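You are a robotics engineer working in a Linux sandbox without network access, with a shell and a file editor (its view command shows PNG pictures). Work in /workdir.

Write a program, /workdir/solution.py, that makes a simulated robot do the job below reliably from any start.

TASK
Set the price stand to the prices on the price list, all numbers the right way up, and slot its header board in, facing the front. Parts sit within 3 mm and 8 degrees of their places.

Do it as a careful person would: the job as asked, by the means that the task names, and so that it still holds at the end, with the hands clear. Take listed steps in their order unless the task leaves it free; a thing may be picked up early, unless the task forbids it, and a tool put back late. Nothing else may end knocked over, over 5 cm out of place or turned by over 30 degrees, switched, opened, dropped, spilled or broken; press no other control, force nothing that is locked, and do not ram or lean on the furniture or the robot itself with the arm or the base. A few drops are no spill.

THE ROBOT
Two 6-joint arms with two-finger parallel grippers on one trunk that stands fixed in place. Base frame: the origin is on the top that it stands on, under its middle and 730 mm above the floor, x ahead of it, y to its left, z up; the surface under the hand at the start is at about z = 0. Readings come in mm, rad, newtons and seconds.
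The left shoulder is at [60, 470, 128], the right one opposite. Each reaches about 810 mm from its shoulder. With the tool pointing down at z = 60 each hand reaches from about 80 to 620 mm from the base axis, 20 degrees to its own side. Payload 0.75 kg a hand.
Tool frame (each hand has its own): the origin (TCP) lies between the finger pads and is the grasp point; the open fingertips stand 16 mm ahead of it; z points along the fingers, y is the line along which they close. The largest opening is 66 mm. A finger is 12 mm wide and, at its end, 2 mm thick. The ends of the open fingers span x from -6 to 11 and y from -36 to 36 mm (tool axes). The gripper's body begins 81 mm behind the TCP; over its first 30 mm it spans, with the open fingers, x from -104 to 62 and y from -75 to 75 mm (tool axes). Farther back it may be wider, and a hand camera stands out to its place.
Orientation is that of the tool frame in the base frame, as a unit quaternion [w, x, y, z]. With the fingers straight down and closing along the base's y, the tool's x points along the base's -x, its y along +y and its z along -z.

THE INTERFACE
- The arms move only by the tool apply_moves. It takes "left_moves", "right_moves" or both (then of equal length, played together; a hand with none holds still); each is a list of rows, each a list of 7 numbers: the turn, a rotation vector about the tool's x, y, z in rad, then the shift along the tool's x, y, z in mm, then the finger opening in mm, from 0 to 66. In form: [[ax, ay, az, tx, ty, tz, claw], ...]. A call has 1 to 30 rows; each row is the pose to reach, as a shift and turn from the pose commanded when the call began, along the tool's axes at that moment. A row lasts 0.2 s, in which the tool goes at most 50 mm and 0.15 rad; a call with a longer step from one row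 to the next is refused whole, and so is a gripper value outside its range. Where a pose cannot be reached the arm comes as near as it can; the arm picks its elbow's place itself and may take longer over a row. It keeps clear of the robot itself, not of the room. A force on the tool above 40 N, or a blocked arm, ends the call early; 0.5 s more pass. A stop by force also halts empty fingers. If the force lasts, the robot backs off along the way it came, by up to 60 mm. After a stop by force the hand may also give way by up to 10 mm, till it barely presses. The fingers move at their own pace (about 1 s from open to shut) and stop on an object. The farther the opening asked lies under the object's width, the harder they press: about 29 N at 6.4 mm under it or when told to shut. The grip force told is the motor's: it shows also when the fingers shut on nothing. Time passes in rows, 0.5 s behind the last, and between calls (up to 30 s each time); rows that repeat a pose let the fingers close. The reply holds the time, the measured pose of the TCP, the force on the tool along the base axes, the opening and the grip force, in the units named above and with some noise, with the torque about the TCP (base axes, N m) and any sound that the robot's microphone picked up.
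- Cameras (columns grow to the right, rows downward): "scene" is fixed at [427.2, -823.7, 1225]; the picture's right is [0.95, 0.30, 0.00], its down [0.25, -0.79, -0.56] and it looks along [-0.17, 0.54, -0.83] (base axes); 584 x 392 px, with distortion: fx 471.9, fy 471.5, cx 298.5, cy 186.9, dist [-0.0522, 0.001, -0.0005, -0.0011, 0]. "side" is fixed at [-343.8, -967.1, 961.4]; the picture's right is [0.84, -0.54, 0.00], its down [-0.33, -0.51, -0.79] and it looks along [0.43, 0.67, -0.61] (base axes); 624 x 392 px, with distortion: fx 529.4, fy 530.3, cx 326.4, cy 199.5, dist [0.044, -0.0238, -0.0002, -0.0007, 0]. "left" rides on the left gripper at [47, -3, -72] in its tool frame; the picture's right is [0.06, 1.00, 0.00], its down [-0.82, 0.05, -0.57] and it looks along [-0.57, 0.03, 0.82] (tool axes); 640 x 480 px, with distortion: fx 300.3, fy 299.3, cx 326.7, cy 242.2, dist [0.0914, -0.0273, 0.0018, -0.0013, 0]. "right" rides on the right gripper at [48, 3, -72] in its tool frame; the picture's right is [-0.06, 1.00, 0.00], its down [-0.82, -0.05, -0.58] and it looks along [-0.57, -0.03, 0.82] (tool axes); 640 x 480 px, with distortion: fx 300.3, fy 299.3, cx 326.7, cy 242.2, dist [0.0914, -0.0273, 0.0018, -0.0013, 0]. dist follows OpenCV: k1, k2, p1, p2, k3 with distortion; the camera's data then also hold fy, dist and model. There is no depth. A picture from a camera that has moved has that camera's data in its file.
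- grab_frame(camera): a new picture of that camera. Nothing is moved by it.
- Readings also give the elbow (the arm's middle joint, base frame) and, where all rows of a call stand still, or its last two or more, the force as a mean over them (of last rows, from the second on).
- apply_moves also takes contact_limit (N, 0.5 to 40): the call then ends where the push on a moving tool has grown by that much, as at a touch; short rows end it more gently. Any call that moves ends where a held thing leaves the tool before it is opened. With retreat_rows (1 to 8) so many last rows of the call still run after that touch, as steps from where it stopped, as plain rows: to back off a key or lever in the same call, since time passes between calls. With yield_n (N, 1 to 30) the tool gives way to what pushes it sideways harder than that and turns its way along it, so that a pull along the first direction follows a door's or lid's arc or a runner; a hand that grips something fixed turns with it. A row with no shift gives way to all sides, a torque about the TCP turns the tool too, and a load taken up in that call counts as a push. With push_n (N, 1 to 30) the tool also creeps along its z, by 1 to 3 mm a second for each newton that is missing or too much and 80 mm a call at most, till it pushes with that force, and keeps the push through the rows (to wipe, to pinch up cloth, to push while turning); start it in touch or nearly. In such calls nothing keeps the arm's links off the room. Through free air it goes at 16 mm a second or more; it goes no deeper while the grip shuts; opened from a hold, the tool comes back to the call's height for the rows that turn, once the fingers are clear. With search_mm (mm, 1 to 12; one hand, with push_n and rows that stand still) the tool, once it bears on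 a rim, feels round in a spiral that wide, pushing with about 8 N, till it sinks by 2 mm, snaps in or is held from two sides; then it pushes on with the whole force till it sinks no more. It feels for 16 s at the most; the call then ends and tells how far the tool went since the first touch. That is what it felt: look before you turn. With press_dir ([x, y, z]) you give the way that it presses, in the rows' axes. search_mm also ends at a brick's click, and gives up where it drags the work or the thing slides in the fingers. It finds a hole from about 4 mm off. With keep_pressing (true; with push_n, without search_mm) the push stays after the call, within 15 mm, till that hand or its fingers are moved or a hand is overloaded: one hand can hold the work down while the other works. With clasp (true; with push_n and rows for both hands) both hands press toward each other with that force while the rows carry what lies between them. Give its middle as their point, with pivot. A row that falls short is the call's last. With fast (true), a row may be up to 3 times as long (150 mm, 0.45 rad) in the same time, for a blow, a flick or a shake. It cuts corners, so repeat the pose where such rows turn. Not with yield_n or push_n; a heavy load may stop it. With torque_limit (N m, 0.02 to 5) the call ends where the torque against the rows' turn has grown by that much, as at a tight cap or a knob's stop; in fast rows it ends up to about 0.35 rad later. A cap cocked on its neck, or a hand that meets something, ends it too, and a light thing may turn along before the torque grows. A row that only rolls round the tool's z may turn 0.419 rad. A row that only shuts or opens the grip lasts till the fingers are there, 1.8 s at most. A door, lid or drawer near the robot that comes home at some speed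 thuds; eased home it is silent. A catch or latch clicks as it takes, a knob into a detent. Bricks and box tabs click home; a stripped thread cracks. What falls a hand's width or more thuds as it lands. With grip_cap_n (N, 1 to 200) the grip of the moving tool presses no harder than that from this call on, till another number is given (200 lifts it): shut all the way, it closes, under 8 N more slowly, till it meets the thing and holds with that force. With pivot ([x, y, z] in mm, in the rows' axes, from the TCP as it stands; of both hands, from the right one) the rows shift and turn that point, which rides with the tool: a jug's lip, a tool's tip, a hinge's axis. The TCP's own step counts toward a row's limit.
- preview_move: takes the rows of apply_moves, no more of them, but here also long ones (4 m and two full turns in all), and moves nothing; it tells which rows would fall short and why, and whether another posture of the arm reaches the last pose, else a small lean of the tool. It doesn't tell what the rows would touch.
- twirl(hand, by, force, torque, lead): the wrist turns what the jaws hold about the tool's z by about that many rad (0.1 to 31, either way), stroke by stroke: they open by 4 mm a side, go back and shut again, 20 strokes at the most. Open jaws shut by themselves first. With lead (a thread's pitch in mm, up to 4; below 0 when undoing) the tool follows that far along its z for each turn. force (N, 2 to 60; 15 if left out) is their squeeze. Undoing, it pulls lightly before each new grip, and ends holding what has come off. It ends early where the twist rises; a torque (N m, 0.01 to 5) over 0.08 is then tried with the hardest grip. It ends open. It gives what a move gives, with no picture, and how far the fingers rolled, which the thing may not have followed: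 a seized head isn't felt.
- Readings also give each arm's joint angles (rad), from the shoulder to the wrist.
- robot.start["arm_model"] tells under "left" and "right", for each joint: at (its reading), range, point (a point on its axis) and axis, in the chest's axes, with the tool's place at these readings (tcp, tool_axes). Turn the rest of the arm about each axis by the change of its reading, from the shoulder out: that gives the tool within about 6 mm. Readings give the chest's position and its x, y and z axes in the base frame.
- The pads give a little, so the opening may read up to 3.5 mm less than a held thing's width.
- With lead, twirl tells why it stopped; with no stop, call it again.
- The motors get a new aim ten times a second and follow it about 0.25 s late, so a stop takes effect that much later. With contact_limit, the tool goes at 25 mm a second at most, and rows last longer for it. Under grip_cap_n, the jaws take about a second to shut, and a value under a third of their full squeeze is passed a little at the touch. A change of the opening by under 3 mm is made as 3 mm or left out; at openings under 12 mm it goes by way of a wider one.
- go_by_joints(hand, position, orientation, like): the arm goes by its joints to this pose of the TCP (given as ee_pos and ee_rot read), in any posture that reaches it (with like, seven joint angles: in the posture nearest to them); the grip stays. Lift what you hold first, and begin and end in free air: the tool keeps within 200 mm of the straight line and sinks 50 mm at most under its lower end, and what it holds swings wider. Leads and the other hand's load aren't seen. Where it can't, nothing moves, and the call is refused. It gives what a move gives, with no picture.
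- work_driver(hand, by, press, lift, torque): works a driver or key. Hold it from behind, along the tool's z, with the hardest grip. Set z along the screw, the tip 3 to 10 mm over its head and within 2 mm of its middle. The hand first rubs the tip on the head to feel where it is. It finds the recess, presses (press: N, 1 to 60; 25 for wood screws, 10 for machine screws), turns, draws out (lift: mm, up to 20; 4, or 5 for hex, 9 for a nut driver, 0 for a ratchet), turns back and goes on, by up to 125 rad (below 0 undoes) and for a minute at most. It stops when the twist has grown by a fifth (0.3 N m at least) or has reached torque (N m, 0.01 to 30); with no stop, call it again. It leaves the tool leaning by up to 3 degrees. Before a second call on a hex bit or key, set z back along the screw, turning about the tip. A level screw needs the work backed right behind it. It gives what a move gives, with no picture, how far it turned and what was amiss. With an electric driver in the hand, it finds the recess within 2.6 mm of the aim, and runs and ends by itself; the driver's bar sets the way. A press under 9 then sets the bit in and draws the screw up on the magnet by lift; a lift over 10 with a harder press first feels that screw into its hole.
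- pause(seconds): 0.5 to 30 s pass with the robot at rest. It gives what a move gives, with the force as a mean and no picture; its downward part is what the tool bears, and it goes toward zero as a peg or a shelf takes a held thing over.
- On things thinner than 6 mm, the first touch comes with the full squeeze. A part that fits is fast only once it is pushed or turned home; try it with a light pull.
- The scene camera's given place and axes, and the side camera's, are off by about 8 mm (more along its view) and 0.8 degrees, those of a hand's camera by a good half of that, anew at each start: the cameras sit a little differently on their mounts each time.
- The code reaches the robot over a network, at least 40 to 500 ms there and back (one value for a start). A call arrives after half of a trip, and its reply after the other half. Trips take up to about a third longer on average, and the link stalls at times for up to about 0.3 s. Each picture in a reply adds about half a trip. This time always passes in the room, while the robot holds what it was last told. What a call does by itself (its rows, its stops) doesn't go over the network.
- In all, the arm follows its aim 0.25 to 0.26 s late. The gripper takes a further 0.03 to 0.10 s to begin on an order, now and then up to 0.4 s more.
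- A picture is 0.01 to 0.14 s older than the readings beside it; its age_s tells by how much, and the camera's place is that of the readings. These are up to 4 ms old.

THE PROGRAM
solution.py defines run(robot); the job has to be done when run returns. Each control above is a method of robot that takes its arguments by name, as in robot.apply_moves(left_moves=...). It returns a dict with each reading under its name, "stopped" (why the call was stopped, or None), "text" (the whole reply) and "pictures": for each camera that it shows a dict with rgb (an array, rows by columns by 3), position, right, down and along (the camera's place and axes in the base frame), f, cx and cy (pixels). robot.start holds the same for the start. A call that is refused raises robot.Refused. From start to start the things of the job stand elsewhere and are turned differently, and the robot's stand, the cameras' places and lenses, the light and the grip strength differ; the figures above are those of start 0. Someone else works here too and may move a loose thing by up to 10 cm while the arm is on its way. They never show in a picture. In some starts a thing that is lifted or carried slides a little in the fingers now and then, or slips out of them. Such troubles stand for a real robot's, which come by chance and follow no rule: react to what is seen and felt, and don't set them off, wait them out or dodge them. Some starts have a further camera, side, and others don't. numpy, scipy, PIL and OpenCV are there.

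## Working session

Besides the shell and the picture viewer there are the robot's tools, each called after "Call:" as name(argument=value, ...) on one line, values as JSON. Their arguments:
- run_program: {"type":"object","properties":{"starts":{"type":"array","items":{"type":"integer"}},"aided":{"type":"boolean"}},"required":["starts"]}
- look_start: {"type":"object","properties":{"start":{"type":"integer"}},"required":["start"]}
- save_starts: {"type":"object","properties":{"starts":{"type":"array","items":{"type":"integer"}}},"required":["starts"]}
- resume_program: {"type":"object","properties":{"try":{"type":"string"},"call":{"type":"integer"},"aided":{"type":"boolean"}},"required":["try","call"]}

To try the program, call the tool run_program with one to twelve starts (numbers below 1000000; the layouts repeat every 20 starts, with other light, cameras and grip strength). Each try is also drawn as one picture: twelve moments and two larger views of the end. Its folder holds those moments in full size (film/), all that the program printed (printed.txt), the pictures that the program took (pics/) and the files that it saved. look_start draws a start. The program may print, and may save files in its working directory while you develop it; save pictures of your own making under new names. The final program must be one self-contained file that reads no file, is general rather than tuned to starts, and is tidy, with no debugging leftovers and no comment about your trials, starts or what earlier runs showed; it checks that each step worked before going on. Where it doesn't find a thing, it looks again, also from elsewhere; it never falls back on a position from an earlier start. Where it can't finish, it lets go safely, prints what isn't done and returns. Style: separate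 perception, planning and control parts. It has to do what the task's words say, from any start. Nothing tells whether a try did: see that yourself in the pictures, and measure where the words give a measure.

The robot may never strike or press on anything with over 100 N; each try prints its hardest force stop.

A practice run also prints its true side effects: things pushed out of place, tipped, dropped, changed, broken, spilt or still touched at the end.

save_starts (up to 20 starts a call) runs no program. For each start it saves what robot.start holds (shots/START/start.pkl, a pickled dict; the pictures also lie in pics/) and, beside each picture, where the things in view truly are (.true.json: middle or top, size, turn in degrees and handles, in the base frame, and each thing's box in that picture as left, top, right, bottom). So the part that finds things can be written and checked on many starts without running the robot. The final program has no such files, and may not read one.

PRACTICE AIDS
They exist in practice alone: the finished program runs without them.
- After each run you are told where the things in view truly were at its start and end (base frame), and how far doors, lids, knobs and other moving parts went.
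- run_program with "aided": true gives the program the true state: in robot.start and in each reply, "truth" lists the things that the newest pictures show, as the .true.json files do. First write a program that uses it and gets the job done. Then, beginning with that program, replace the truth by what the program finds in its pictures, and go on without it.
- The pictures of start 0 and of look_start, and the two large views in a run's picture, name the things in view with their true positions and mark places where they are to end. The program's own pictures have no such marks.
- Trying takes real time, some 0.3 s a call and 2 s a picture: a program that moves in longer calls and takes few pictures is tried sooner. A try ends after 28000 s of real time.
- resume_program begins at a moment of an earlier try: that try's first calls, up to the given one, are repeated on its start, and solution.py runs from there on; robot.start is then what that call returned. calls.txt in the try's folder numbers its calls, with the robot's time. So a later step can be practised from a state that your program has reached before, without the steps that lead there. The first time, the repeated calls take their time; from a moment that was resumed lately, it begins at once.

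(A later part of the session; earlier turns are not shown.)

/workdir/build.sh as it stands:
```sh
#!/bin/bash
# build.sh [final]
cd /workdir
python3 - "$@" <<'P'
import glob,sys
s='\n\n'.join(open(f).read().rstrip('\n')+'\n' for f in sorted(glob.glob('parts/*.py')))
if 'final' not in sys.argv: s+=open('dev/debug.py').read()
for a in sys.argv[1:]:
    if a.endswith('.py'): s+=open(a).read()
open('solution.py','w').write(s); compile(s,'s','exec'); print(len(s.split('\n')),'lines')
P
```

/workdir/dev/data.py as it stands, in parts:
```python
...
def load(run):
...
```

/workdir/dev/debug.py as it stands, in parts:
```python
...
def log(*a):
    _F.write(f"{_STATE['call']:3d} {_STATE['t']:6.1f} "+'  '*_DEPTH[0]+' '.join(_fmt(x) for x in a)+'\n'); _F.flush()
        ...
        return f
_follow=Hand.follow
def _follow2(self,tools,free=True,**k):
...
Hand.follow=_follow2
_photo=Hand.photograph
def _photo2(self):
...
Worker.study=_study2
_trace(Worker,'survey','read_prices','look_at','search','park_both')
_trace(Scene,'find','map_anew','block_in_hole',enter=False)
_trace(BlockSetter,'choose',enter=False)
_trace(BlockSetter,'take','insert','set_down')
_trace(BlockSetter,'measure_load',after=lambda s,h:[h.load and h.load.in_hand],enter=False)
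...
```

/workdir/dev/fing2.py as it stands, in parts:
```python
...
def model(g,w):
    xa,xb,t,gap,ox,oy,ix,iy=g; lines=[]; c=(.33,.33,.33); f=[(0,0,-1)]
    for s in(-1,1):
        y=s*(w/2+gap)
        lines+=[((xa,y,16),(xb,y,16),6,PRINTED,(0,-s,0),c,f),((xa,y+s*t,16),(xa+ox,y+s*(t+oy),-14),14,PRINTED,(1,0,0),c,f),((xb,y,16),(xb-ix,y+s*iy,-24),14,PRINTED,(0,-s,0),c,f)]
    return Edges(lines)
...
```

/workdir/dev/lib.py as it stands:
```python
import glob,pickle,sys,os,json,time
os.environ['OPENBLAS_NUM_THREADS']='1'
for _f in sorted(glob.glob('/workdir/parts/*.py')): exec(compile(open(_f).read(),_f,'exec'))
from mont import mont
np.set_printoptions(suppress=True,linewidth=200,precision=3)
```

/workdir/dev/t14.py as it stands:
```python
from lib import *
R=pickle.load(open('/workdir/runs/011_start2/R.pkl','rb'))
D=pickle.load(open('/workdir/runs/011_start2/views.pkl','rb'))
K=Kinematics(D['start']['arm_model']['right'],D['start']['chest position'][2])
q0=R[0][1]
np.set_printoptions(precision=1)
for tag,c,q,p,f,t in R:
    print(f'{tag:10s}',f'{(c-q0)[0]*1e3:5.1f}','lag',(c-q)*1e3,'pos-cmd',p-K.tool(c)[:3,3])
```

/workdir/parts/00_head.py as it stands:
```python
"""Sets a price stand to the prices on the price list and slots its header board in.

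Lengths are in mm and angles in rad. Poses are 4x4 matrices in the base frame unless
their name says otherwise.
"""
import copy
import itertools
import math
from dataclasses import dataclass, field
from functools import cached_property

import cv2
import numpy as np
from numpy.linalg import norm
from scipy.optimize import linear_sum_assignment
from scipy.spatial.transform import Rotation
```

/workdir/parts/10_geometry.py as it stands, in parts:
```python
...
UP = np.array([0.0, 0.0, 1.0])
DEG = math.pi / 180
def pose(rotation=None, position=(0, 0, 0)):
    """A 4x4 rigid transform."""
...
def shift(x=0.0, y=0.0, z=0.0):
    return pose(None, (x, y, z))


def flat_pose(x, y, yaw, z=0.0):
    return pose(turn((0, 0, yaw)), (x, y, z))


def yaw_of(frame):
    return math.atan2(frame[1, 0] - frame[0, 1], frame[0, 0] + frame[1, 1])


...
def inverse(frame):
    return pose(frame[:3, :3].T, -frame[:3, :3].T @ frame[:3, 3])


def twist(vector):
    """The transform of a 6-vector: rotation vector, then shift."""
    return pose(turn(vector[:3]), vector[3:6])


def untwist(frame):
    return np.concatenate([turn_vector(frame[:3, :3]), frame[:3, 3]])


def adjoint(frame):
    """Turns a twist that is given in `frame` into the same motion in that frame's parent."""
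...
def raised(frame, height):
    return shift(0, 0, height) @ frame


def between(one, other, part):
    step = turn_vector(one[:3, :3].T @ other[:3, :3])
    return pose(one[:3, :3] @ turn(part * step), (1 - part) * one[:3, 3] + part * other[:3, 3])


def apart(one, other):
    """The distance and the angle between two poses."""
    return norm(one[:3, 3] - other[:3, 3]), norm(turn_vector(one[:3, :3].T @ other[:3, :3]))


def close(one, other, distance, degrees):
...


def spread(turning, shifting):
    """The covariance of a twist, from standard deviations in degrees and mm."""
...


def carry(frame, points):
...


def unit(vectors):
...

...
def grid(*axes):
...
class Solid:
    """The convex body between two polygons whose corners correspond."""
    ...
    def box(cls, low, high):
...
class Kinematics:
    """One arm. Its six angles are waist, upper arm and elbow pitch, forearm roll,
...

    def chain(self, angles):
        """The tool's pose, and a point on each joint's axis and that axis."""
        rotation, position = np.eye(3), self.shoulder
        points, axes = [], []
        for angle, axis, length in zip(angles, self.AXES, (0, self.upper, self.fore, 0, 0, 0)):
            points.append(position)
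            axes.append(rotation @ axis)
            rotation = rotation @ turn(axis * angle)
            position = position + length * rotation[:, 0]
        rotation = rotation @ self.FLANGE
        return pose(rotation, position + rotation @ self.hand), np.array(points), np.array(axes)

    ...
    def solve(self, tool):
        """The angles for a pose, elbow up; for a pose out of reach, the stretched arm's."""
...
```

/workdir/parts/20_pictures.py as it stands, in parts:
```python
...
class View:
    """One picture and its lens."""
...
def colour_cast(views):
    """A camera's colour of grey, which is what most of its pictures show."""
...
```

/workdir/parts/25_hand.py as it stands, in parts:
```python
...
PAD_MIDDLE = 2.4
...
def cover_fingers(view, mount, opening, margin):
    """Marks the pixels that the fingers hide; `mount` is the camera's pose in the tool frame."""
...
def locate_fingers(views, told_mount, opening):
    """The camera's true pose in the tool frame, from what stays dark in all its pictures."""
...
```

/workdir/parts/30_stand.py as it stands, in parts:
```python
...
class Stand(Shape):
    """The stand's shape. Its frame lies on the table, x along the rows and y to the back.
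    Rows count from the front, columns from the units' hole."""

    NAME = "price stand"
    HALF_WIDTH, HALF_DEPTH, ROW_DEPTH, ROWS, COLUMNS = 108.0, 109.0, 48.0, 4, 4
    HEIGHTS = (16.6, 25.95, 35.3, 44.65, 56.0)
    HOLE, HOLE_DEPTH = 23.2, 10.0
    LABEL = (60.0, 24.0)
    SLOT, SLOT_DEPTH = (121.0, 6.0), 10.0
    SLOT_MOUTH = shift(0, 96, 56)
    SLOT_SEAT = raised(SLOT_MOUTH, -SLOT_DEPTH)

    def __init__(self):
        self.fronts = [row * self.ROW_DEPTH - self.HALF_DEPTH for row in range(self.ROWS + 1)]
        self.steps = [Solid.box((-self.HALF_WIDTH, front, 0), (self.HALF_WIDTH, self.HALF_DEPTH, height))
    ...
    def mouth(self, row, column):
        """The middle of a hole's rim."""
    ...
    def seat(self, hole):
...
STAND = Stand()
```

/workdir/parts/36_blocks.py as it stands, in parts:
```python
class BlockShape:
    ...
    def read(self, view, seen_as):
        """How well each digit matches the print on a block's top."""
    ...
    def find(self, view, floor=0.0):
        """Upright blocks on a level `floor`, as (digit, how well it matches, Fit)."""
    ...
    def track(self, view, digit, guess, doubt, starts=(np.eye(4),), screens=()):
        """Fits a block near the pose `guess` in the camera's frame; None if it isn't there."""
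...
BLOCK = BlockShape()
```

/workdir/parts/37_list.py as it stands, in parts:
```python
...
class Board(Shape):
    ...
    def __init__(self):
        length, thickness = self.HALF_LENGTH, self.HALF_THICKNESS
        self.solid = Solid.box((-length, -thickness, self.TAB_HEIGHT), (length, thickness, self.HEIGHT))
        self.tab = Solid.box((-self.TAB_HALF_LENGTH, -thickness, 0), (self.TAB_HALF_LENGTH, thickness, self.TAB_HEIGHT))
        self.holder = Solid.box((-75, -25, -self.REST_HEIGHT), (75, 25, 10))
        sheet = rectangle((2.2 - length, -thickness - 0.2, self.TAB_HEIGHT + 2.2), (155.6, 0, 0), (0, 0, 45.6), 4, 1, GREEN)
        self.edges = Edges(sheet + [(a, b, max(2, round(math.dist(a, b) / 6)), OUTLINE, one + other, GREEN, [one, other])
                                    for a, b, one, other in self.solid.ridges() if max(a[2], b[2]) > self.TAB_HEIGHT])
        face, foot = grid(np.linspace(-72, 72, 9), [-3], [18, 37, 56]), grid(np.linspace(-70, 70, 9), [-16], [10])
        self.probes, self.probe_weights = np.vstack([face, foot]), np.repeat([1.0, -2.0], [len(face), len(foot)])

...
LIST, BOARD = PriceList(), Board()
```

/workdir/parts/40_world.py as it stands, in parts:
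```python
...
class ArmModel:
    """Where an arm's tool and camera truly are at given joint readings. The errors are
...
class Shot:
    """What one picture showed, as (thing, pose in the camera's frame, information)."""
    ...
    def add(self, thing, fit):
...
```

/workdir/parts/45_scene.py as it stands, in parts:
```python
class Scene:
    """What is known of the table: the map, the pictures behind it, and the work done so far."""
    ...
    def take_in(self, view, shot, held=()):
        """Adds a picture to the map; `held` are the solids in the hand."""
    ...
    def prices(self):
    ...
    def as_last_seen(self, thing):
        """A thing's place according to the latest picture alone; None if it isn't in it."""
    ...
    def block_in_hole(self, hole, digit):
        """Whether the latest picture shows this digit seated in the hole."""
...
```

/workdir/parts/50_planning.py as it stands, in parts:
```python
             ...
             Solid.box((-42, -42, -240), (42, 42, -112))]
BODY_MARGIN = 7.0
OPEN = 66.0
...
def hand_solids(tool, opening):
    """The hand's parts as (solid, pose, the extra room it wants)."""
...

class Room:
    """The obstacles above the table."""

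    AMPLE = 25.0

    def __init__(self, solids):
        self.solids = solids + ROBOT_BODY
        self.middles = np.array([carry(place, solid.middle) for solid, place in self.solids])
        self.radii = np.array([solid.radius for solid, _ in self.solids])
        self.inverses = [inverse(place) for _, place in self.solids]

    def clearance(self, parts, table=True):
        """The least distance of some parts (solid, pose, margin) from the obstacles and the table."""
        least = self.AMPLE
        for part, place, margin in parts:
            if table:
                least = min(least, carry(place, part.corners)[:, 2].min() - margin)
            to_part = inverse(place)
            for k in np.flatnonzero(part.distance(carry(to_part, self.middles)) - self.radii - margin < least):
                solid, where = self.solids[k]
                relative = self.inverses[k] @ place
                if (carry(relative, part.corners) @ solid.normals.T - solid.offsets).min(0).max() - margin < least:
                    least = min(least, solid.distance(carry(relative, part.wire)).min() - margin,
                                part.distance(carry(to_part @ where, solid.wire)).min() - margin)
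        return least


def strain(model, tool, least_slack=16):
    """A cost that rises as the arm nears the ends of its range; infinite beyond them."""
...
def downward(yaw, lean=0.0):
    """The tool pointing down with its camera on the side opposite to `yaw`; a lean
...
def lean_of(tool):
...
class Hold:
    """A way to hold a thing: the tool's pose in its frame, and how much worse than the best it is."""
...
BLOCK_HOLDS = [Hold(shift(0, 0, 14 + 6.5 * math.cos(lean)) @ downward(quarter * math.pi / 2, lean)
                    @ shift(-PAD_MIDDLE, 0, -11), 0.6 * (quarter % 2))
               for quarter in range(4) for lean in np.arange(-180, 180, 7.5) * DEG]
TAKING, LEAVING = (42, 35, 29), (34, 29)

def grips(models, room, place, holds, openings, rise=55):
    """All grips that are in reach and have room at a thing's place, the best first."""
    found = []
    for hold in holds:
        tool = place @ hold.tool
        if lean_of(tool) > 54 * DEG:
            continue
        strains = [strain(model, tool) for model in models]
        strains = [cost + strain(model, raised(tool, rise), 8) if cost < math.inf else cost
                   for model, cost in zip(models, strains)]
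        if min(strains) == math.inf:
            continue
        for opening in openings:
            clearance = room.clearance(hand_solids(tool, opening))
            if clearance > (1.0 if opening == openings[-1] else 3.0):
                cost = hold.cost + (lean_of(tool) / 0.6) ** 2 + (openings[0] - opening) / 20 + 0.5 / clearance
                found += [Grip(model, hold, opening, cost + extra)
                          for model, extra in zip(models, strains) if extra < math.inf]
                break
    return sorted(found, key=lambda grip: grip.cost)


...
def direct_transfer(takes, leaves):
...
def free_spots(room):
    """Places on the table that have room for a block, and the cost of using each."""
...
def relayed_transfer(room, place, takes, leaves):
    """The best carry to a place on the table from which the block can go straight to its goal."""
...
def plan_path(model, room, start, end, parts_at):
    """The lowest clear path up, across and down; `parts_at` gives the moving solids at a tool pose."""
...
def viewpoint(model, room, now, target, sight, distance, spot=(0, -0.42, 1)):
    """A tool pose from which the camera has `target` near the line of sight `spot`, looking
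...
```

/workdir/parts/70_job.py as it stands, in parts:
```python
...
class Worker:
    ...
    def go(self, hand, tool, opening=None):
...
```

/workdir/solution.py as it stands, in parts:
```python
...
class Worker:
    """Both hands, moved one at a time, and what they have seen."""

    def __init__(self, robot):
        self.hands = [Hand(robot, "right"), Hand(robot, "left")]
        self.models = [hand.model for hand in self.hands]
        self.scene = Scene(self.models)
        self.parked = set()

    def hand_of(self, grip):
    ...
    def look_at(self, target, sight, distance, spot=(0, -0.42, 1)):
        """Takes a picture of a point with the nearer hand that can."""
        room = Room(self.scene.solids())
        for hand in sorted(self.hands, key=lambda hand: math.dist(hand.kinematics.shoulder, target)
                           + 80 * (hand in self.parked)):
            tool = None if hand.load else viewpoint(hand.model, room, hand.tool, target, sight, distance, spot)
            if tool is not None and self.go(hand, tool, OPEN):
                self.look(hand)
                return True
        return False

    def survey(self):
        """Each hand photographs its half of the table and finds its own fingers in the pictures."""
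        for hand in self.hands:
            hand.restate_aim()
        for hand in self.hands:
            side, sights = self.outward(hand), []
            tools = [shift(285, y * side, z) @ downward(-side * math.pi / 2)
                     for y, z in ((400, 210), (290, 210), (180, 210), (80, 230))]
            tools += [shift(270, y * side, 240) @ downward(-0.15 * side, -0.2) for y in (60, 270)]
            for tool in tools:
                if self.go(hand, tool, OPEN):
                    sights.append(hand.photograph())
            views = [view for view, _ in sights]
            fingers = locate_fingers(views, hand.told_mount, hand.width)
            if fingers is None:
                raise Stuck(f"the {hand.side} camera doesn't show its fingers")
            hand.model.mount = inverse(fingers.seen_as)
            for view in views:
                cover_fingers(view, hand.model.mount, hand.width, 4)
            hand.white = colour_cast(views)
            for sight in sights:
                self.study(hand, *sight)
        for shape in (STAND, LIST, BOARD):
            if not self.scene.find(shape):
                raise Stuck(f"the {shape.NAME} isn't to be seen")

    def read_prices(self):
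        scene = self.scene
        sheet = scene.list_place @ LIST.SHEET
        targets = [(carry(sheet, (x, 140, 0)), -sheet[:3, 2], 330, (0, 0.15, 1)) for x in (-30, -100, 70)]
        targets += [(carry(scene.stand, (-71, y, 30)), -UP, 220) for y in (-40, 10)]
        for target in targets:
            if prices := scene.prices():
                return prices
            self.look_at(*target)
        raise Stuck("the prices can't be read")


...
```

```bash
cd /workdir/dev && sed -i 's/010_/011_/g' t14.py && python3 t14.py; grep -c REMARK ../runs/011_start2/log.txt
```

```text
go           0.0 lag [ 4.2 -4.8 -6.4  0.5  1.6 -6.4] pos-cmd [ 1.2 -2.1 -3.6]
down1        0.0 lag [ 4.2 -6.3 -6.   2.5  3.5 -6.4] pos-cmd [ 1.3 -1.7 -4.5]
down1        0.0 lag [ 4.2 -5.7 -8.5  2.5  3.5 -6.4] pos-cmd [ 1.1 -2.3 -5. ]
down1        0.0 lag [ 4.2 -8.1 -7.1  2.5  0.5 -6.4] pos-cmd [ 1.4 -2.5 -5.8]
down1        0.0 lag [ 4.2 -7.5 -4.7  2.5 -0.5 -6.4] pos-cmd [ 1.5 -2.3 -4.8]
down1        0.0 lag [ 4.2 -8.9 -2.3  2.5 -1.5 -6.4] pos-cmd [ 1.4 -1.7 -4.5]
down1        0.0 lag [  4.2 -10.2   0.1   2.5  -2.6  -6.4] pos-cmd [ 1.5 -1.6 -4.7]
down1        0.0 lag [ 4.2 -9.6  0.5  2.5 -0.6 -6.4] pos-cmd [ 1.8 -1.4 -4.6]
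down1        0.0 lag [ 4.2 -9.   0.8  2.5 -2.5 -6.4] pos-cmd [ 1.9 -1.2 -3.9]
down1        0.0 lag [ 4.2 -8.3 -3.8  2.5  1.5 -6.4] pos-cmd [ 1.5 -1.7 -5.1]
down1        0.0 lag [ 4.2 -7.7 -3.5  2.5  2.5 -6.4] pos-cmd [ 1.3 -1.6 -5. ]
down1        0.0 lag [ 4.2 -7.  -4.2  2.5  2.5 -6.4] pos-cmd [ 1.5 -1.6 -4.4]
down1        0.0 lag [ 4.2 -6.3 -3.9  2.5  1.5 -6.4] pos-cmd [ 1.6 -1.7 -4.2]
down1        0.0 lag [ 4.2 -8.6 -4.6  2.5  2.5 -6.4] pos-cmd [ 1.4 -1.8 -5. ]
down1        0.0 lag [ 3.2 -7.9 -2.4  2.5  0.6 -6.4] pos-cmd [ 1.2 -1.4 -4.1]
x.7         -1.3 lag [ 1.9 -6.7 -4.4  2.5  1.3 -7.6] pos-cmd [ 0.5 -1.4 -4.2]
x.7         -2.5 lag [ 0.7 -5.4 -6.4  2.5  2.1 -7.9] pos-cmd [-0.1 -1.3 -4.3]
x.7         -3.8 lag [-0.6 -8.2 -8.5  2.5  2.9 -9.2] pos-cmd [-0.7 -1.8 -6. ]
x.7         -5.1 lag [ -1.9  -6.9 -10.5   2.5   3.7  -8.4] pos-cmd [-1.4 -1.8 -6. ]
x.7         -6.3 lag [ -3.1  -5.6 -12.6   2.5   4.5  -7.7] pos-cmd [-2.1 -1.8 -6. ]
x.7         -7.6 lag [ -4.4  -5.3 -14.6   2.5   5.3  -7. ] pos-cmd [-3.  -1.9 -6.9]
x.7         -8.9 lag [ -5.6  -4.1 -16.7   2.5   6.1  -7.2] pos-cmd [-3.7 -1.8 -6.9]
x.7        -10.1 lag [ -6.9  -4.8 -18.8   2.5   5.9  -6.5] pos-cmd [-4.7 -2.  -7.5]
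x.7        -11.4 lag [ -8.1  -7.5 -20.9   2.5   6.7  -7.7] pos-cmd [-5.2 -2.  -9.2]
x.7        -12.6 lag [ -6.4  -7.2 -22.    2.5   5.5  -5. ] pos-cmd [-5.1 -2.2 -9.4]
x.7        -13.9 lag [ -7.7  -7.9 -20.1   2.5   6.3  -6.2] pos-cmd [-5.4 -1.8 -9.7]
x.7        -15.1 lag [ -6.9  -8.6 -19.2   2.5   3.1  -6.5] pos-cmd [-4.8 -2.  -9.4]
x.7        -13.9 lag [ -5.7  -9.9 -17.1   2.5   2.3  -5.2] pos-cmd [-4.1 -2.  -9.4]
x.7        -12.6 lag [ -4.4 -11.2 -15.    2.5   1.5  -4. ] pos-cmd [-3.4 -2.  -9.4]
x.7        -11.4 lag [ -3.1 -12.5 -12.9   2.5   0.7  -2.7] pos-cmd [-2.7 -1.9 -9.4]
x.7        -10.1 lag [ -1.9 -13.8 -10.8   2.5   1.9  -1.5] pos-cmd [-1.8 -1.7 -9.4]
x.7         -8.9 lag [ -0.6 -15.1  -8.7   2.5   1.1  -0.2] pos-cmd [-1.1 -1.7 -9.4]
x.7         -7.6 lag [  0.6 -16.3  -6.6   2.5   0.3   1. ] pos-cmd [-0.4 -1.7 -9.4]
x.7         -6.3 lag [  1.9 -17.6  -4.6   2.5   1.5   2.3] pos-cmd [ 0.3 -1.5 -9.4]
x.7         -5.1 lag [  3.1 -18.9  -2.5   2.5   2.7   3.6] pos-cmd [ 1.3 -1.1 -9.3]
x.7         -3.8 lag [  4.4 -20.2  -1.5   2.5   2.9   4.8] pos-cmd [ 2.1 -1.1 -9.5]
x.7         -2.5 lag [  5.7 -21.4   0.6   2.5   2.1   5.1] pos-cmd [ 2.5 -1.  -9.5]
x.7         -1.3 lag [  4.9 -22.7   0.6   2.5   1.3   6.4] pos-cmd [  2.3  -1.6 -10.3]
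x.7          0.0 lag [  6.2 -23.9  -4.4   2.5   4.6   5.6] pos-cmd [  2.3  -2.1 -12.3]
up           0.0 lag [  6.2 -32.7 -24.3   2.5   8.3   5.6] pos-cmd [  1.1  -3.5 -21.8]
hover        0.0 lag [  3.2 -18.8  -1.4   2.5  -0.4   3.6] pos-cmd [ 1.1 -1.1 -8.7]
  in         0.0 lag [  3.2 -15.2  -3.9   2.5   0.4   3.6] pos-cmd [ 0.8 -1.3 -7.7]
up           0.0 lag [  3.2 -25.7 -34.3   2.5  11.3   3.6] pos-cmd [ -0.8  -4.4 -22.2]
hover        0.0 lag [  3.2 -11.8   0.6   2.5  -2.4   3.6] pos-cmd [ 1.1 -0.9 -5.1]
  in         0.0 lag [ 3.2 -8.2 -3.9  2.5  3.4  3.6] pos-cmd [ 0.9 -1.1 -5.2]
up           0.0 lag [  3.2 -25.7 -24.3   2.5   8.3   3.6] pos-cmd [ -0.1  -3.1 -19.1]
hover        0.0 lag [  1.2 -11.8  -8.4   2.5   4.6   1.6] pos-cmd [ 0.3 -1.3 -7.7]
  in         0.0 lag [ 1.2 -8.2 -1.9  2.5  2.4  1.6] pos-cmd [ 0.5 -0.8 -4.5]
up           0.0 lag [  1.2 -25.7 -18.3   2.5   3.3   1.6] pos-cmd [ -0.7  -2.7 -17.5]
hover        0.0 lag [  1.2 -11.8  -2.4   2.5  -0.4   1.6] pos-cmd [ 0.3 -1.1 -6.6]
  in         0.0 lag [ 1.2 -8.2 -1.9  2.5 -1.6  1.6] pos-cmd [ 0.4 -1.  -4.3]
up           0.0 lag [  1.2 -25.7 -36.3   2.5  13.3   1.6] pos-cmd [ -1.3  -4.3 -22.5]
hover        0.0 lag [  1.2 -11.8 -11.4   2.5   8.6   1.6] pos-cmd [-0.3 -1.7 -8.5]
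  in         0.0 lag [ 1.2 -8.2 -5.9  2.5  3.4  1.6] pos-cmd [ 0.4 -0.9 -5.4]
0
```

```bash
cd /workdir && grep -n -B6 "block_in_hole.*False" runs/008_start2/log.txt | grep -v follow | cut -c1-220; grep -n -A3 "PIC 12 " runs/008_start2/log.txt | cut -c1-200; grep -B1 "block_in_hole.*True" runs/008_start2/log.txt | grep track | cut -c1-200
```

```text
477-337  642.5   PIC 48 right
478-337  642.5     sees price stand 9 slip [-0.1, -0.1, -0.1] [0.2, -0.0, 0.2]
479-337  642.5       block track 0 Fit(88/89 P(4.5,-33.4,156.1 yaw86.0 tilt152.2)) [0.3, -0.1, -0.3, -1.2, 0.3, 2.4] 0.98
480:337  642.5   < block_in_hole [3 2] 0 = False 
--
512-362  687.2   PIC 51 right
513-362  687.2     sees price stand slip [-0.0, -0.0, -0.0] [-0.2, -0.1, 0.4]
514-362  687.2       block track 7 Fit(78/81 P(1.3,-46.2,153.1 yaw84.9 tilt144.9)) [0.1, 0.3, 0.0, -0.3, -0.1, 2.3] 0.98
515:362  687.2   < block_in_hole [0 1] 7 = False 
--
610-433  813.4   PIC 59 right
611-433  813.4     sees price stand slip [0.1, -0.1, 0.1] [-0.1, -0.0, 0.5]
612-433  813.4       block track 0 Fit(88/89 P(3.3,-45.4,150.5 yaw84.7 tilt144.2)) [0.2, 0.6, -0.6, -0.3, -0.4, 2.1] 0.98
613:433  813.4   < block_in_hole [0 0] 0 = False 
51: 31   73.0   PIC 12 left
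52- 31   73.0     sees 3 2 slip [-0.1, -0.1, 0.1] [0.3, 0.3, -0.5]
53- 31   73.0 < take = False 
54- 31   73.0 < choose = [<0 P(178.6,270.7,-0.0 yaw-9.0 tilt0.0)> [2 0] T(G(L P(-0.5,0.0,31.5 yaw180.0 tilt165.0) o42 c0.23) o29 c1.03 via None)] 
 64  134.9       block track 0 Fit(84/89 P(4.0,-63.9,128.6 yaw95.5 tilt129.9)) [0.5, 0.3, -0.5, 0.1, -0.1, 1.2] 0.98
107  213.5       block track 6 Fit(87/87 P(5.2,-55.7,130.7 yaw93.7 tilt136.6)) [-0.1, 0.3, -0.3, 0.2, 0.0, 0.9] 0.98
221  414.1       block track 8 Fit(69/69 P(3.3,-38.6,153.9 yaw-87.2 tilt159.5)) [0.1, 0.0, 0.0, -0.3, 0.2, 1.2] 0.99
247  467.0       block track 2 Fit(85/87 P(5.7,-56.9,130.0 yaw94.1 tilt136.3)) [0.1, 0.6, 0.0, 0.2, -0.0, 1.0] 0.98
267  505.9       block track 3 Fit(83/85 P(5.0,-52.2,144.4 yaw93.6 tilt144.8)) [0.1, 0.6, 0.3, -0.0, -0.1, 0.9] 0.98
288  552.4       block track 1 Fit(78/78 P(-0.2,-38.4,154.4 yaw85.3 tilt152.6)) [0.5, -0.5, -0.2, -0.9, 0.4, 1.8] 0.97
314  600.8       block track 0 Fit(89/89 P(1.9,-41.6,152.0 yaw-95.1 tilt145.1)) [-0.1, 0.4, 0.5, 0.0, 0.1, 2.0] 0.98
397  749.2       block track 2 Fit(87/87 P(-0.4,-44.0,153.2 yaw-94.7 tilt145.6)) [-0.3, 0.4, 0.7, 0.1, -0.1, 2.0] 0.98
453  851.1       block track 8 Fit(88/88 P(1.2,-43.3,150.6 yaw-95.3 tilt144.3)) [-0.1, 0.4, 0.6, 0.3, -0.3, 1.8] 0.98
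479  905.1       block track 0 Fit(86/89 P(2.6,-66.1,129.0 yaw93.9 tilt135.9)) [0.3, -0.2, -0.3, 0.7, -0.1, 0.7] 0.98
```

```bash
cd /workdir && sed -i 's/HEIGHTS = (16.6, 25.95, 35.3, 44.65, 56.0)/HEIGHTS = (16.8, 26.0, 35.2, 44.4, 56.0)/; s/HOLE, HOLE_DEPTH = 23.2, 10.0/HOLE, HOLE_DEPTH = 23.2, 8.0/' parts/30_stand.py && cd dev && python3 rv.py 008_start2 2 1 12 13 && sed -n 40,53p ../runs/008_start2/log.txt | cut -c1-220
```

```text
 28   57.3     < map_anew price stand P(280.6,-7.5,3.0 yaw-79.8 tilt0.6) = <price stand P(280.6,-7.5,0.0 yaw-79.8 tilt0.0)> 
 28   57.3   < find price stand = True cpu1.9
 28   57.3   < find price list = True 
 28   57.3     < map_anew header board P(534.8,-224.9,8.1 yaw-57.9 tilt1.0) = <header board P(534.8,-224.9,8.0 yaw-57.9 tilt0.0)> 
 28   57.3   < find header board = True 
 28   57.3 < survey = None cpu8.0
 28   57.3 > read_prices
 28   57.3 < read_prices = {(0, 0): 0, (0, 1): 7, (0, 2): 2, (1, 0): 0, (1, 1): 2, (1, 2): 3, (2, 0): 0, (2, 1): 6, (2, 2): 8, (3, 0): 0, (3, 1): 8, (3, 2): 0, (3, 3): 1} 
 28   57.3 < choose = [<0 P(405.9,148.8,-0.0 yaw172.2 tilt0.0)> [2 0] T(G(L P(-0.5,0.0,31.5 yaw180.0 tilt165.0) o42 c0.23) o29 c1.04 via None)] cpu1.0
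 28   57.3 > take <0 P(405.9,148.8,-0.0 yaw172.2 tilt0.0)> G(L P(-0.5,0.0,31.5 yaw180.0 tilt165.0) o42 c0.23)
 30   73.0   . follow l 30 P(406.4,148.7,71.5 yaw-7.8 tilt165.0) err [1.1, 1.6, -3.5] 0.45 dq [1.3, 3.4, 5.6, 6.3, -8.0, -2.7] F [-11.0, 7.8, -0.6] w 42.10
 31   73.0   PIC 12 left
 31   73.0     sees 3 2 slip [-0.1, -0.1, 0.1] [0.3, 0.3, -0.5]
 31   73.0 < take = False 
```

View /workdir/v/a.png

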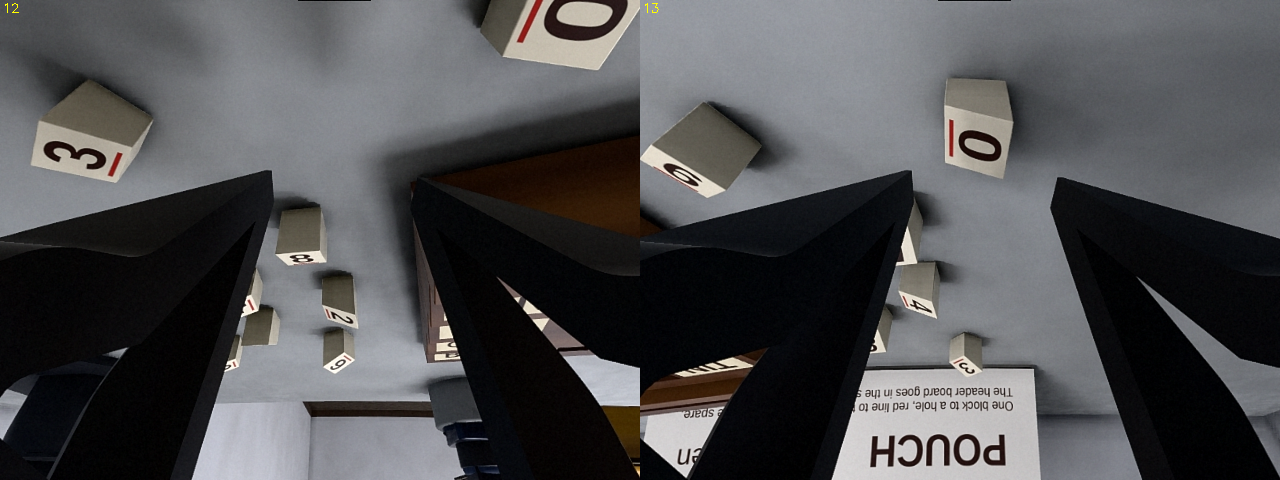

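```bash
cd /workdir
cat > parts/60_control.py <<'E'
# ======================================================================
# Control: one arm with its gripper and camera
# ======================================================================

class Setback(Exception):
    """A step didn't work, so it is time to look and plan again."""


class Dropped(Setback):
    """The load has left the fingers."""


class Stuck(Exception):
    """The job can't go on."""


@dataclass
class Load:
    """What a hand holds: a block's digit or the board, its pose in the tool frame and its width."""
    kind: object
    in_hand: np.ndarray
    width: float

    def solids(self, tool):
        return [(solid, tool @ self.in_hand) for solid in (BOARD.solids if self.kind is BOARD else [BLOCK.solid])]


class Hand:
    """Brings the true tool to wanted poses. The soft joints trail their command by their
    sag and by a band of friction, so each is led by that much in the way it has to go."""

    SAG = np.array([0, 21 / 550, 10 / 290, 0, 0, 0]) / 1000
    FRICTION = np.array([5, 10, 7, 1.5, 1.5, 4]) / 1000
    LEAST_TURN = np.array([1, 2, 2, 3, 3, 3]) / 1000

    def __init__(self, robot, side):
        self.robot, self.side = robot, side
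        self.kinematics = Kinematics(robot.start["arm_model"][side], robot.start["chest position"][2])
        self._read(robot.start)
        self.told_mount = inverse(self.reading) @ View(robot.start["pictures"][side]).told
        self.model = ArmModel(self.kinematics, self.told_mount)
        self.white = np.ones(3, np.float32)
        self.slip = np.eye(4)
        self.ways, self.bias = np.zeros(6), np.zeros(6)
        self.opening, self.load = OPEN, None
        self.aim = self.kinematics.tool(self.angles + self._lead(self.angles))
        self.aim_is_known = False

    @property
    def tool(self):
        return self.model.tool(self.angles) @ self.slip

    def solids(self, tool, opening=0.0):
        """Forearm, hand and load with the tool at some pose."""
        held = [(*part, 0.0) for part in self.load.solids(tool)] if self.load else []
        return hand_solids(tool, max(self.width, opening)) + [forearm_solid(self.model, tool)] + held

    def _read(self, reply):
        by_joints = self.kinematics.tool(self.kinematics.from_readings(reply[f"{self.side}_joint angles"]))
        self.reading = pose(by_joints[:3, :3], reply[f"{self.side}_ee_pos"])
        self.angles = self.kinematics.solve(self.reading)
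        self.width = reply[f"{self.side}_gripper_width"]
        return reply

    def _lead(self, angles):
        _, points, axes = self.kinematics.chain(angles)
        levers = (np.cross(points[4] - points, UP) * axes).sum(1)
        return levers * self.SAG + self.ways * self.FRICTION + self.bias

    def restate_aim(self):
        """Rows count from the commanded pose, so that is set outright when it is in doubt."""
        if not self.aim_is_known:
            x, y, z, w = Rotation.from_matrix(self.aim[:3, :3]).as_quat().tolist()
            with suppress(self.robot.Refused):
                self.robot.go_by_joints(hand=self.side, position=self.aim[:3, 3].tolist(), orientation=[w, x, y, z])
                self.aim_is_known = True
            self._read(self.robot.pause(seconds=0.5))

    def _play(self, aims, **limits):
        """Commands a row of poses; False if the robot stopped on the way."""
        steps, stopped = [], False
        for one, other in zip([self.aim] + aims, aims):
            distance, angle = apart(one, other)
            count = 1 + int(max(distance / 45, angle / 0.145))
            steps += [between(one, other, (k + 1) / count) for k in range(count)]
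        while steps and not stopped:
            part, steps = steps[:30], steps[30:]
            rows = [[*untwist(inverse(self.aim) @ aim).tolist(), float(self.opening)] for aim in part]
            stopped = self._read(self.robot.apply_moves(**{f"{self.side}_moves": rows}, **limits))["stopped"]
            self.aim = part[-1] if not stopped else min(
                [self.aim] + part, key=lambda aim: np.dot(apart(aim, self.reading), (1, 100)))
        if stopped:
            self.aim_is_known = False
            self._read(self.robot.pause(seconds=1.0))
        if self.load and self.width < 0.5 * self.load.width:
            self.load = None
            raise Dropped
        return not stopped

    def follow(self, tools, **limits):
        """Moves the true tool through some poses and eases it to rest at the last."""
        path = [self.angles] + [self.model.angles(tool @ inverse(self.slip)) for tool in tools]
        path[-1:] = [path[-1] + part * (path[-2] - path[-1]) for part in (0.4, 0.12, 0, 0)]
        aims, turned_at = [], self.angles
        for angles in path[1:]:
            moving = (np.abs(angles - turned_at) > self.LEAST_TURN) | ((angles - turned_at) * self.ways > 0)
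            self.ways = np.where(moving, np.sign(angles - turned_at), self.ways)
            turned_at = np.where(moving, angles, turned_at)
            aims.append(self.kinematics.tool(angles + self._lead(angles)))
        return self._play(aims, **limits)

    def fly(self, path):
        """Follows a path through free air; what the joints then lack corrects their lead."""
        self.slip = np.eye(4)
        if not self.follow(path):
            return False
        if self.aim_is_known:
            self.bias = np.clip(self.bias + 0.2 * (self.model.angles(path[-1]) - self.angles), -0.01, 0.01)
        self.restate_aim()
        return True

    def sink_to(self, tool, **limits):
        """A short, exact move down and sideways. It keeps the commanded turn, since small
        changes of that come out unevenly, and takes up the waist's friction."""
        step = tool[:3, 3] - self.tool[:3, 3]
        step[2] = min(step[2], 0)
        swing = np.cross(UP, carry(self.reading, -self.kinematics.hand) - self.kinematics.shoulder)
        aside = step @ unit(swing)
        if abs(aside) > 0.5:
            lag = np.sign(aside) * (self.kinematics.solve(self.aim)[0] - self.angles[0])
            step += np.sign(aside) * np.clip(0.8 * self.FRICTION[0] - lag, 0, 2.5 * self.FRICTION[0]) * swing
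        return self._play([shift(*step * (sideways, sideways, down)) @ self.aim
                           for sideways, down in ((0.5, 0.25), (0.85, 0.55), (1, 0.85), (1, 1), (1, 1))], **limits)

    def home_in(self, tool, height, tolerance):
        """Comes down in ever shorter steps to some height right above a pose."""
        self.follow([raised(tool, height + rest) for rest in (22, 17, 12)])
        for rest in (6, 2, 1, 0.5, 0):
            self.sink_to(raised(tool, height + rest))
            if rest <= 2 and math.dist(self.tool[:2, 3], tool[:2, 3]) < tolerance:
                return True
        return False

    def lower(self, tool, depth, **limits):
        """Goes straight down to some depth under a pose; returns how deep it got."""
        way = min(tool[2, 3] - depth - self.tool[2, 3], 0)
        self._play([raised(self.aim, part * way) for part in (0.3, 0.6, 0.85, 1, 1)], **limits)
        return tool[2, 3] - self.tool[2, 3]

    def rise(self, height):
        return self.follow([raised(self.tool, part) for part in np.linspace(3, height, 1 + int(height / 9))])

    def set_fingers(self, opening):
        self.opening, self.load = opening, None
        self._play([self.aim] * 4)

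    def photograph(self):
        view = View(self.robot.grab_frame(camera=self.side)["pictures"][self.side])
        return view, Shot(self.model, self.kinematics.solve(view.told @ inverse(self.told_mount)))
E
python3 - <<'E'
import re
def sub(f,a,b):
    s=open(f).read(); assert a in s,(f,a); open(f,'w').write(s.replace(a,b,1))
sub('parts/00_head.py','from dataclasses','from contextlib import suppress\nfrom dataclasses')
sub('parts/10_geometry.py','''    def chain(self, angles):''','''    def from_readings(self, readings):
        return self.zero + self.sign * np.array(readings)[self.USED]

    def chain(self, angles):''')
sub('parts/37_list.py','''        self.holder = Solid''','''        self.solids = [self.solid, self.tab]
        self.holder = Solid''')
sub('parts/50_planning.py','''BODY_MARGIN = 7.0''','''FOREARM = Solid.box((-30, -42, -36), (330, 42, 36))
BODY_MARGIN = 7.0''')
sub('parts/50_planning.py','''class Room:''','''def forearm_solid(model, tool):
    _, points, axes = model.kinematics.chain(model.angles(tool))
    return FOREARM, pose(np.column_stack([axes[3], axes[2], np.cross(axes[3], axes[2])]), points[2]), BODY_MARGIN


class Room:''')
E
cat > dev/sub.py <<'E'
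def sub(f,a,b):
    f='/workdir/'+f; s=open(f).read(); assert s.count(a)==1,(f,a,s.count(a)); open(f,'w').write(s.replace(a,b,1))
E
grep -n "ROBOT_BODY" -r parts | head
```

```text
parts/50_planning.py:18:ROBOT_BODY = [(solid, np.eye(4)) for solid in (
parts/50_planning.py:41:        self.solids = solids + ROBOT_BODY
```

```bash
cd /workdir && cat > parts/65_worker.py <<'E'
# ======================================================================
# Control: both arms, going places and looking
# ======================================================================

class Worker:
    """Both hands, moved one at a time, and what they have seen."""

    LOOKOUTS = grid((120, 290, 450), (-380, -190, 0, 190, 380), [15])

    def __init__(self, robot):
        self.hands = [Hand(robot, "right"), Hand(robot, "left")]
        self.models = [hand.model for hand in self.hands]
        self.scene = Scene(self.models)
        self.parked = set()

    def hand_of(self, grip):
        return self.hands[self.models.index(grip.model)]

    def other(self, hand):
        return self.hands[1 - self.hands.index(hand)]

    def room_for(self, hand):
        other = self.other(hand)
        return Room(self.scene.solids() + [part[:2] for part in other.solids(other.tool)])

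    @staticmethod
    def outward(hand):
        return math.copysign(1, hand.kinematics.shoulder[1])

    def travel(self, hand, tool, opening=0.0):
        """Goes to a pose in free air along a clear path."""
        opening = 0.0 if hand.load else opening
        path = plan_path(hand.model, self.room_for(hand), hand.tool, tool, lambda at: hand.solids(at, opening))
        if path is None:
            raise Setback("there is no clear way")
        self.parked.discard(hand)
        hand.opening = opening or hand.opening
        if not hand.fly(path):
            raise Setback("the arm was stopped")

    def park(self, hand):
        side = self.outward(hand)
        if hand not in self.parked:
            self.travel(hand, shift(285, 400 * side, 210) @ downward(-side * math.pi / 2))
            self.parked.add(hand)

    def go(self, hand, tool, opening=0.0):
        self.park(self.other(hand))
        self.travel(hand, tool, opening)

    def study(self, hand, view, shot):
        view.white = hand.white
        cover_fingers(view, hand.model.mount, hand.width, 4)
        seen = self.scene.take_in(view, shot, hand.load.solids(shot.tool) if hand.load else ())
        hand.slip = twist(shot.slip)
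        return seen

    def look(self, hand):
        return self.study(hand, *hand.photograph())

    def look_at(self, target, sight=-UP, distance=250, spot=(0, -0.42, 1)):
        """Takes a picture of a point with the nearer hand that can."""
        room = Room(self.scene.solids())
        for hand in sorted(self.hands, key=lambda hand: math.dist(hand.kinematics.shoulder, target)
                           + 80 * (hand in self.parked)):
            tool = viewpoint(hand.model, room, hand.tool, target, sight, distance, spot)
            if tool is not None:
                with suppress(Setback):
                    self.go(hand, tool, OPEN)
                    self.look(hand)
                    return True
        return False

    def search(self, near, found):
        """Looks at a point, then at the whole table bit by bit, until `found()` holds."""
        lookouts = sorted(self.LOOKOUTS, key=lambda lookout: math.dist(lookout, near))
        return any(self.look_at(target) and found() for target in [near] + lookouts)

    def locate(self, shape, near):
        """Finds a large thing that isn't where it was expected."""
        if not self.search(near, lambda: self.scene.find(shape, 1)):
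            raise Stuck(f"the {shape.NAME} isn't to be seen")

    def survey(self):
        """Each hand photographs its half of the table and finds its own fingers in the pictures."""
        for hand in self.hands:
            hand.restate_aim()
        for hand in self.hands:
            side, sights = self.outward(hand), []
            tools = [shift(285, y * side, z) @ downward(-side * math.pi / 2)
                     for y, z in ((400, 210), (290, 210), (180, 210), (80, 230))]
            tools += [shift(270, y * side, 240) @ downward(-0.15 * side, -0.2) for y in (60, 270)]
            for tool in tools:
                with suppress(Setback):
                    self.go(hand, tool, OPEN)
                    sights.append(hand.photograph())
            views = [view for view, _ in sights]
            fingers = views and locate_fingers(views, hand.told_mount, hand.width)
            if not fingers:
                raise Stuck(f"the {hand.side} camera doesn't show its fingers")
            hand.model.mount = inverse(fingers.seen_as)
            for view in views:
                cover_fingers(view, hand.model.mount, hand.width, 4)
            hand.white = colour_cast(views)
            for sight in sights:
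                self.study(hand, *sight)
        for shape in (STAND, LIST, BOARD):
            if not self.scene.find(shape):
                self.locate(shape, self.LOOKOUTS.mean(0))

    def read_prices(self):
        scene = self.scene
        sheet = scene.list_place @ LIST.SHEET
        targets = [(carry(sheet, (x, 140, 0)), -sheet[:3, 2], 330, (0, 0.15, 1)) for x in (-30, -100, 70)]
        targets += [(carry(scene.stand, (-71, y, 30)), -UP, 220) for y in (-40, 10)]
        while not (prices := scene.prices()):
            if not targets:
                raise Stuck("the prices can't be read")
            self.look_at(*targets.pop(0))
        return prices
E
cat > parts/70_job.py <<'E'
# ======================================================================
# The job: setting the numbers
# ======================================================================

class BlockSetter:
    """Brings the number blocks into their holes."""

    def __init__(self, worker, prices):
        self.worker, self.scene, self.prices = worker, worker.scene, prices
        self.tried = set()

    def choose(self):
        """The next block, its hole and how to carry it."""
        scene, worker = self.scene, self.worker
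        room = Room(scene.solids())
        leaves = {hole: grips(worker.models, room, scene.stand @ STAND.seat(hole), BLOCK_HOLDS, LEAVING)
                  for hole in self.prices if hole not in scene.seated}
        options = []
        for thing in scene.blocks:
            holes = [hole for hole in leaves if self.prices[hole] == thing.kind and leaves[hole]]
            if holes:
                takes = [grip for grip in grips(worker.models, Room(scene.solids([thing])), thing.place, BLOCK_HOLDS, TAKING)
                         if (thing, grip.model, grip.hold) not in self.tried]
                options += [(thing, hole, takes, direct_transfer(takes, leaves[hole])) for hole in holes if takes]
        direct = [(thing, hole, plan) for thing, hole, _, plan in options if plan and plan.cost < 2.6]
        if direct:
            return min(direct, key=lambda option: option[2].take.cost - 0.8 * option[2].leave.cost
                       + (worker.hand_of(option[2].take) in worker.parked))
        for thing, hole, takes, plan in sorted(options, key=lambda option: option[2][0].cost):
            relay = relayed_transfer(Room(scene.solids([thing])), thing.place, takes, leaves[hole])
            if relay or plan:
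                return thing, hole, relay or plan
        return None

    def take(self, thing, grip):
        worker, scene, hand = self.worker, self.scene, self.worker.hand_of(grip)
        self.tried.add((thing, grip.model, grip.hold))
        worker.go(hand, raised(thing.place @ grip.hold.tool, 44), TAKING[0])
        if thing not in worker.look(hand):
            thing.present = False
            raise Setback("the block has gone")
        place = scene.as_last_seen(thing)
        options = grips([hand.model], Room(scene.solids([thing])), place, [grip.hold], TAKING, strict=False)
        if not options:
            raise Setback("there is no room for the fingers")
        tool, hand.opening = place @ grip.hold.tool, options[0].opening
        hand.home_in(tool, 20, 1.5)
        hand.sink_to(tool, contact_limit=15)
        if close(hand.tool, tool, 3.5, 3):
            hand.set_fingers(0)
        if not 18 < hand.width < 24:
            self.let_go(hand, options[0].opening)
            raise Setback("the block wasn't gripped")
        in_hand = inverse(hand.tool) @ place
        in_hand[1, 3] = inverse(grip.hold.tool)[1, 3]
        hand.load, thing.present = Load(thing.kind, in_hand, hand.width), False
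        hand.rise(25)

    def measure_load(self, hand):
        """Looks at the held block and at what lies under it; False if the block can't be made out."""
        self.worker.look(hand)
        view, load = self.scene.sights[-1][0], hand.load
        pad = inverse(load.in_hand) @ shift(PAD_MIDDLE, 0, 12)
        starts = [pad @ twist(np.array([0, angle * DEG, 0, x, 0, z])) @ inverse(pad)
                  for angle, x, z in sorted(grid((0, -20, 20), (0, -5, 5), (0, 5)), key=np.count_nonzero)]
        fit = BLOCK.track(view, load.kind, inverse(hand.model.mount) @ load.in_hand,
                          adjoint(pad) @ spread((2, 15, 2), (5, 0.7, 5)) @ adjoint(pad).T, starts)
        if fit:
            load.in_hand = hand.model.mount @ fit.seen_as
        return fit is not None

    def leaving(self, hand, place):
        """The grip with which the block, as it lies in the hand, could be left at a place."""
        options = grips([hand.model], Room(self.scene.solids()), place, [Hold(inverse(hand.load.in_hand), 0.0)],
                        LEAVING, strict=False)
        return options[0] if options else None

    def let_go(self, hand, opening):
        hand.set_fingers(opening)
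        hand.rise(45)

    def insert(self, hand, hole):
        worker, scene, digit = self.worker, self.scene, hand.load.kind
        for _ in range(6):
            worker.go(hand, raised(scene.stand @ STAND.mouth(*hole), 30) @ inverse(hand.load.in_hand))
            measured = self.measure_load(hand)
            stand = scene.as_last_seen(scene.fixtures[STAND])
            if stand is None:
                worker.locate(STAND, scene.stand[:3, 3])
                if not hand.load:
                    raise Dropped
                continue
            tool, grip = stand @ STAND.mouth(*hole) @ inverse(hand.load.in_hand), self.leaving(hand, stand @ STAND.seat(hole))
            if grip is None:
                break
            if not (measured and close(hand.tool, raised(tool, 30), 12, 8)):
                continue
            hand.home_in(tool, 3, 0.9)
            if hand.lower(tool, 5) > 2.5 and hand.lower(tool, STAND.HOLE_DEPTH) > STAND.HOLE_DEPTH - 2.5:
                self.let_go(hand, grip.opening)
                scene.seated[hole] = digit
                worker.look(hand)
                if scene.block_in_hole(hole, digit):
                    return
                del scene.seated[hole]
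                break
            hand.rise(25)
        raise Setback("the block didn't go in")

    def set_down(self, hand, place):
        self.worker.go(hand, raised(place, 40) @ inverse(hand.load.in_hand))
        self.measure_load(hand)
        tool, grip = place @ inverse(hand.load.in_hand), self.leaving(hand, place)
        if grip is None or Room(self.scene.solids()).clearance([(BLOCK.solid, place, 0.0)], table=False) < 4:
            raise Setback("there is no room for the block")
        hand.follow([raised(tool, height) for height in (28, 16, 7)])
        hand.lower(tool, 0.5)
        self.let_go(hand, grip.opening)
        self.worker.look(hand)

    def put_aside(self, hand):
        """Stands a held block on the nearest free spot of the table."""
        now = hand.tool @ hand.load.in_hand
        places = [(cost + math.dist((x, y), now[:2, 3]) / 200 + abs(turned) / 2, flat_pose(x, y, yaw_of(now) + turned))
                  for x, y, cost in free_spots(Room(self.scene.solids())) for turned in np.arange(-180, 180, 60) * DEG]
        for _, place in sorted(places, key=lambda option: option[0]):
            if hand.load and self.leaving(hand, place):
                with suppress(Setback):
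                    self.set_down(hand, place)

    def run(self):
        trouble = self.scene.stand[:3, 3]
        for _ in range(5 * len(self.prices)):
            if self.scene.seated == self.prices:
                return
            choice = self.choose() or (self.worker.search(trouble, self.choose) and self.choose())
            if not choice:
                raise Stuck("a block is missing or out of reach")
            thing, hole, plan = choice
            hand = self.worker.hand_of(plan.take)
            try:
                self.take(thing, plan.take)
                if plan.via is None:
                    self.insert(hand, hole)
                else:
                    self.set_down(hand, plan.via)
            except Setback:
                trouble = hand.tool[:3, 3] * (1, 1, 0) + BLOCK.MIDDLE
                if hand.load:
                    self.put_aside(hand)
                else:
                    self.worker.look_at(trouble)
        raise Stuck("too many steps have failed")
E
cat > parts/90_run.py <<'E'
def run(robot):
    worker = Worker(robot)
    try:
        worker.survey()
        BlockSetter(worker, worker.read_prices()).run()
    except Stuck as reason:
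        print("Not done:", reason)
    for hand in worker.hands:
        worker.park(hand)
E
cd dev && python3 - <<'E'
from sub import sub
sub('parts/50_planning.py','''def grips(models, room, place, holds, openings, rise=55):
    """All grips that are in reach and have room at a thing's place, the best first."""
    found = []
    for hold in holds:
        tool = place @ hold.tool
        if lean_of(tool) > 54 * DEG:
            continue
        strains = [strain(model, tool) for model in models]
        strains = [cost + strain(model, raised(tool, rise), 8) if cost < math.inf else cost''','''def grips(models, room, place, holds, openings, strict=True):
    """All grips that are in reach and have room at a thing's place, the best first. Plans are
    made with strict margins, so that they still hold after a closer look."""
    found, (most_lean, slack, least_room) = [], (54, 16, 1.0) if strict else (68, 6, -1.0)
    for hold in holds:
        tool = place @ hold.tool
        if lean_of(tool) > most_lean * DEG:
            continue
        strains = [strain(model, tool, slack) for model in models]
        strains = [cost + strain(model, raised(tool, 50), slack / 2) if cost < math.inf else cost''')
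sub('parts/50_planning.py','''(1.0 if opening == openings[-1] else 3.0):
                cost = hold.cost + (lean_of(tool) / 0.6) ** 2 + (openings[0] - opening) / 20 + 0.5 / clearance''','''(least_room if opening == openings[-1] else 3.0):
                cost = hold.cost + (lean_of(tool) / 0.6) ** 2 + (openings[0] - opening) / 20 + 0.5 / max(clearance, 1)''')
s=open('/workdir/dev/debug.py').read()
a=s.index('_follow=Hand.follow'); b=s.index('_photo=Hand.photograph')
s=s[:a]+'''def _mv(name,target):
    f=getattr(Hand,name)
    def g(self,*a,**k):
        r=f(self,*a,**k); t=target(*a)
        log('.',name,self.side[0],t,'err',(self.tool-t)[:3,3],apart(self.tool,t)[1]/DEG,'F',np.array(_CALLS[-1][2][self.side+'_force']).round(),'w',float(self.width)); return r
    setattr(Hand,name,g)
_mv('follow',lambda t:t[-1]); _mv('sink_to',lambda t:t); _mv('lower',lambda t,d:raised(t,-d))
def _init(self,*a): log('!!!',type(self).__name__,*a); Exception.__init__(self,*a)
Setback.__init__=_init; Stuck.__init__=_init
'''+s[b:]
s=s.replace("'search','park_both')","'search','locate')").replace("'take','insert','set_down')","'take','insert','set_down','put_aside')")
open('/workdir/dev/debug.py','w').write(s)
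E
cd .. && ./build.sh
```

```text
2046 lines
```

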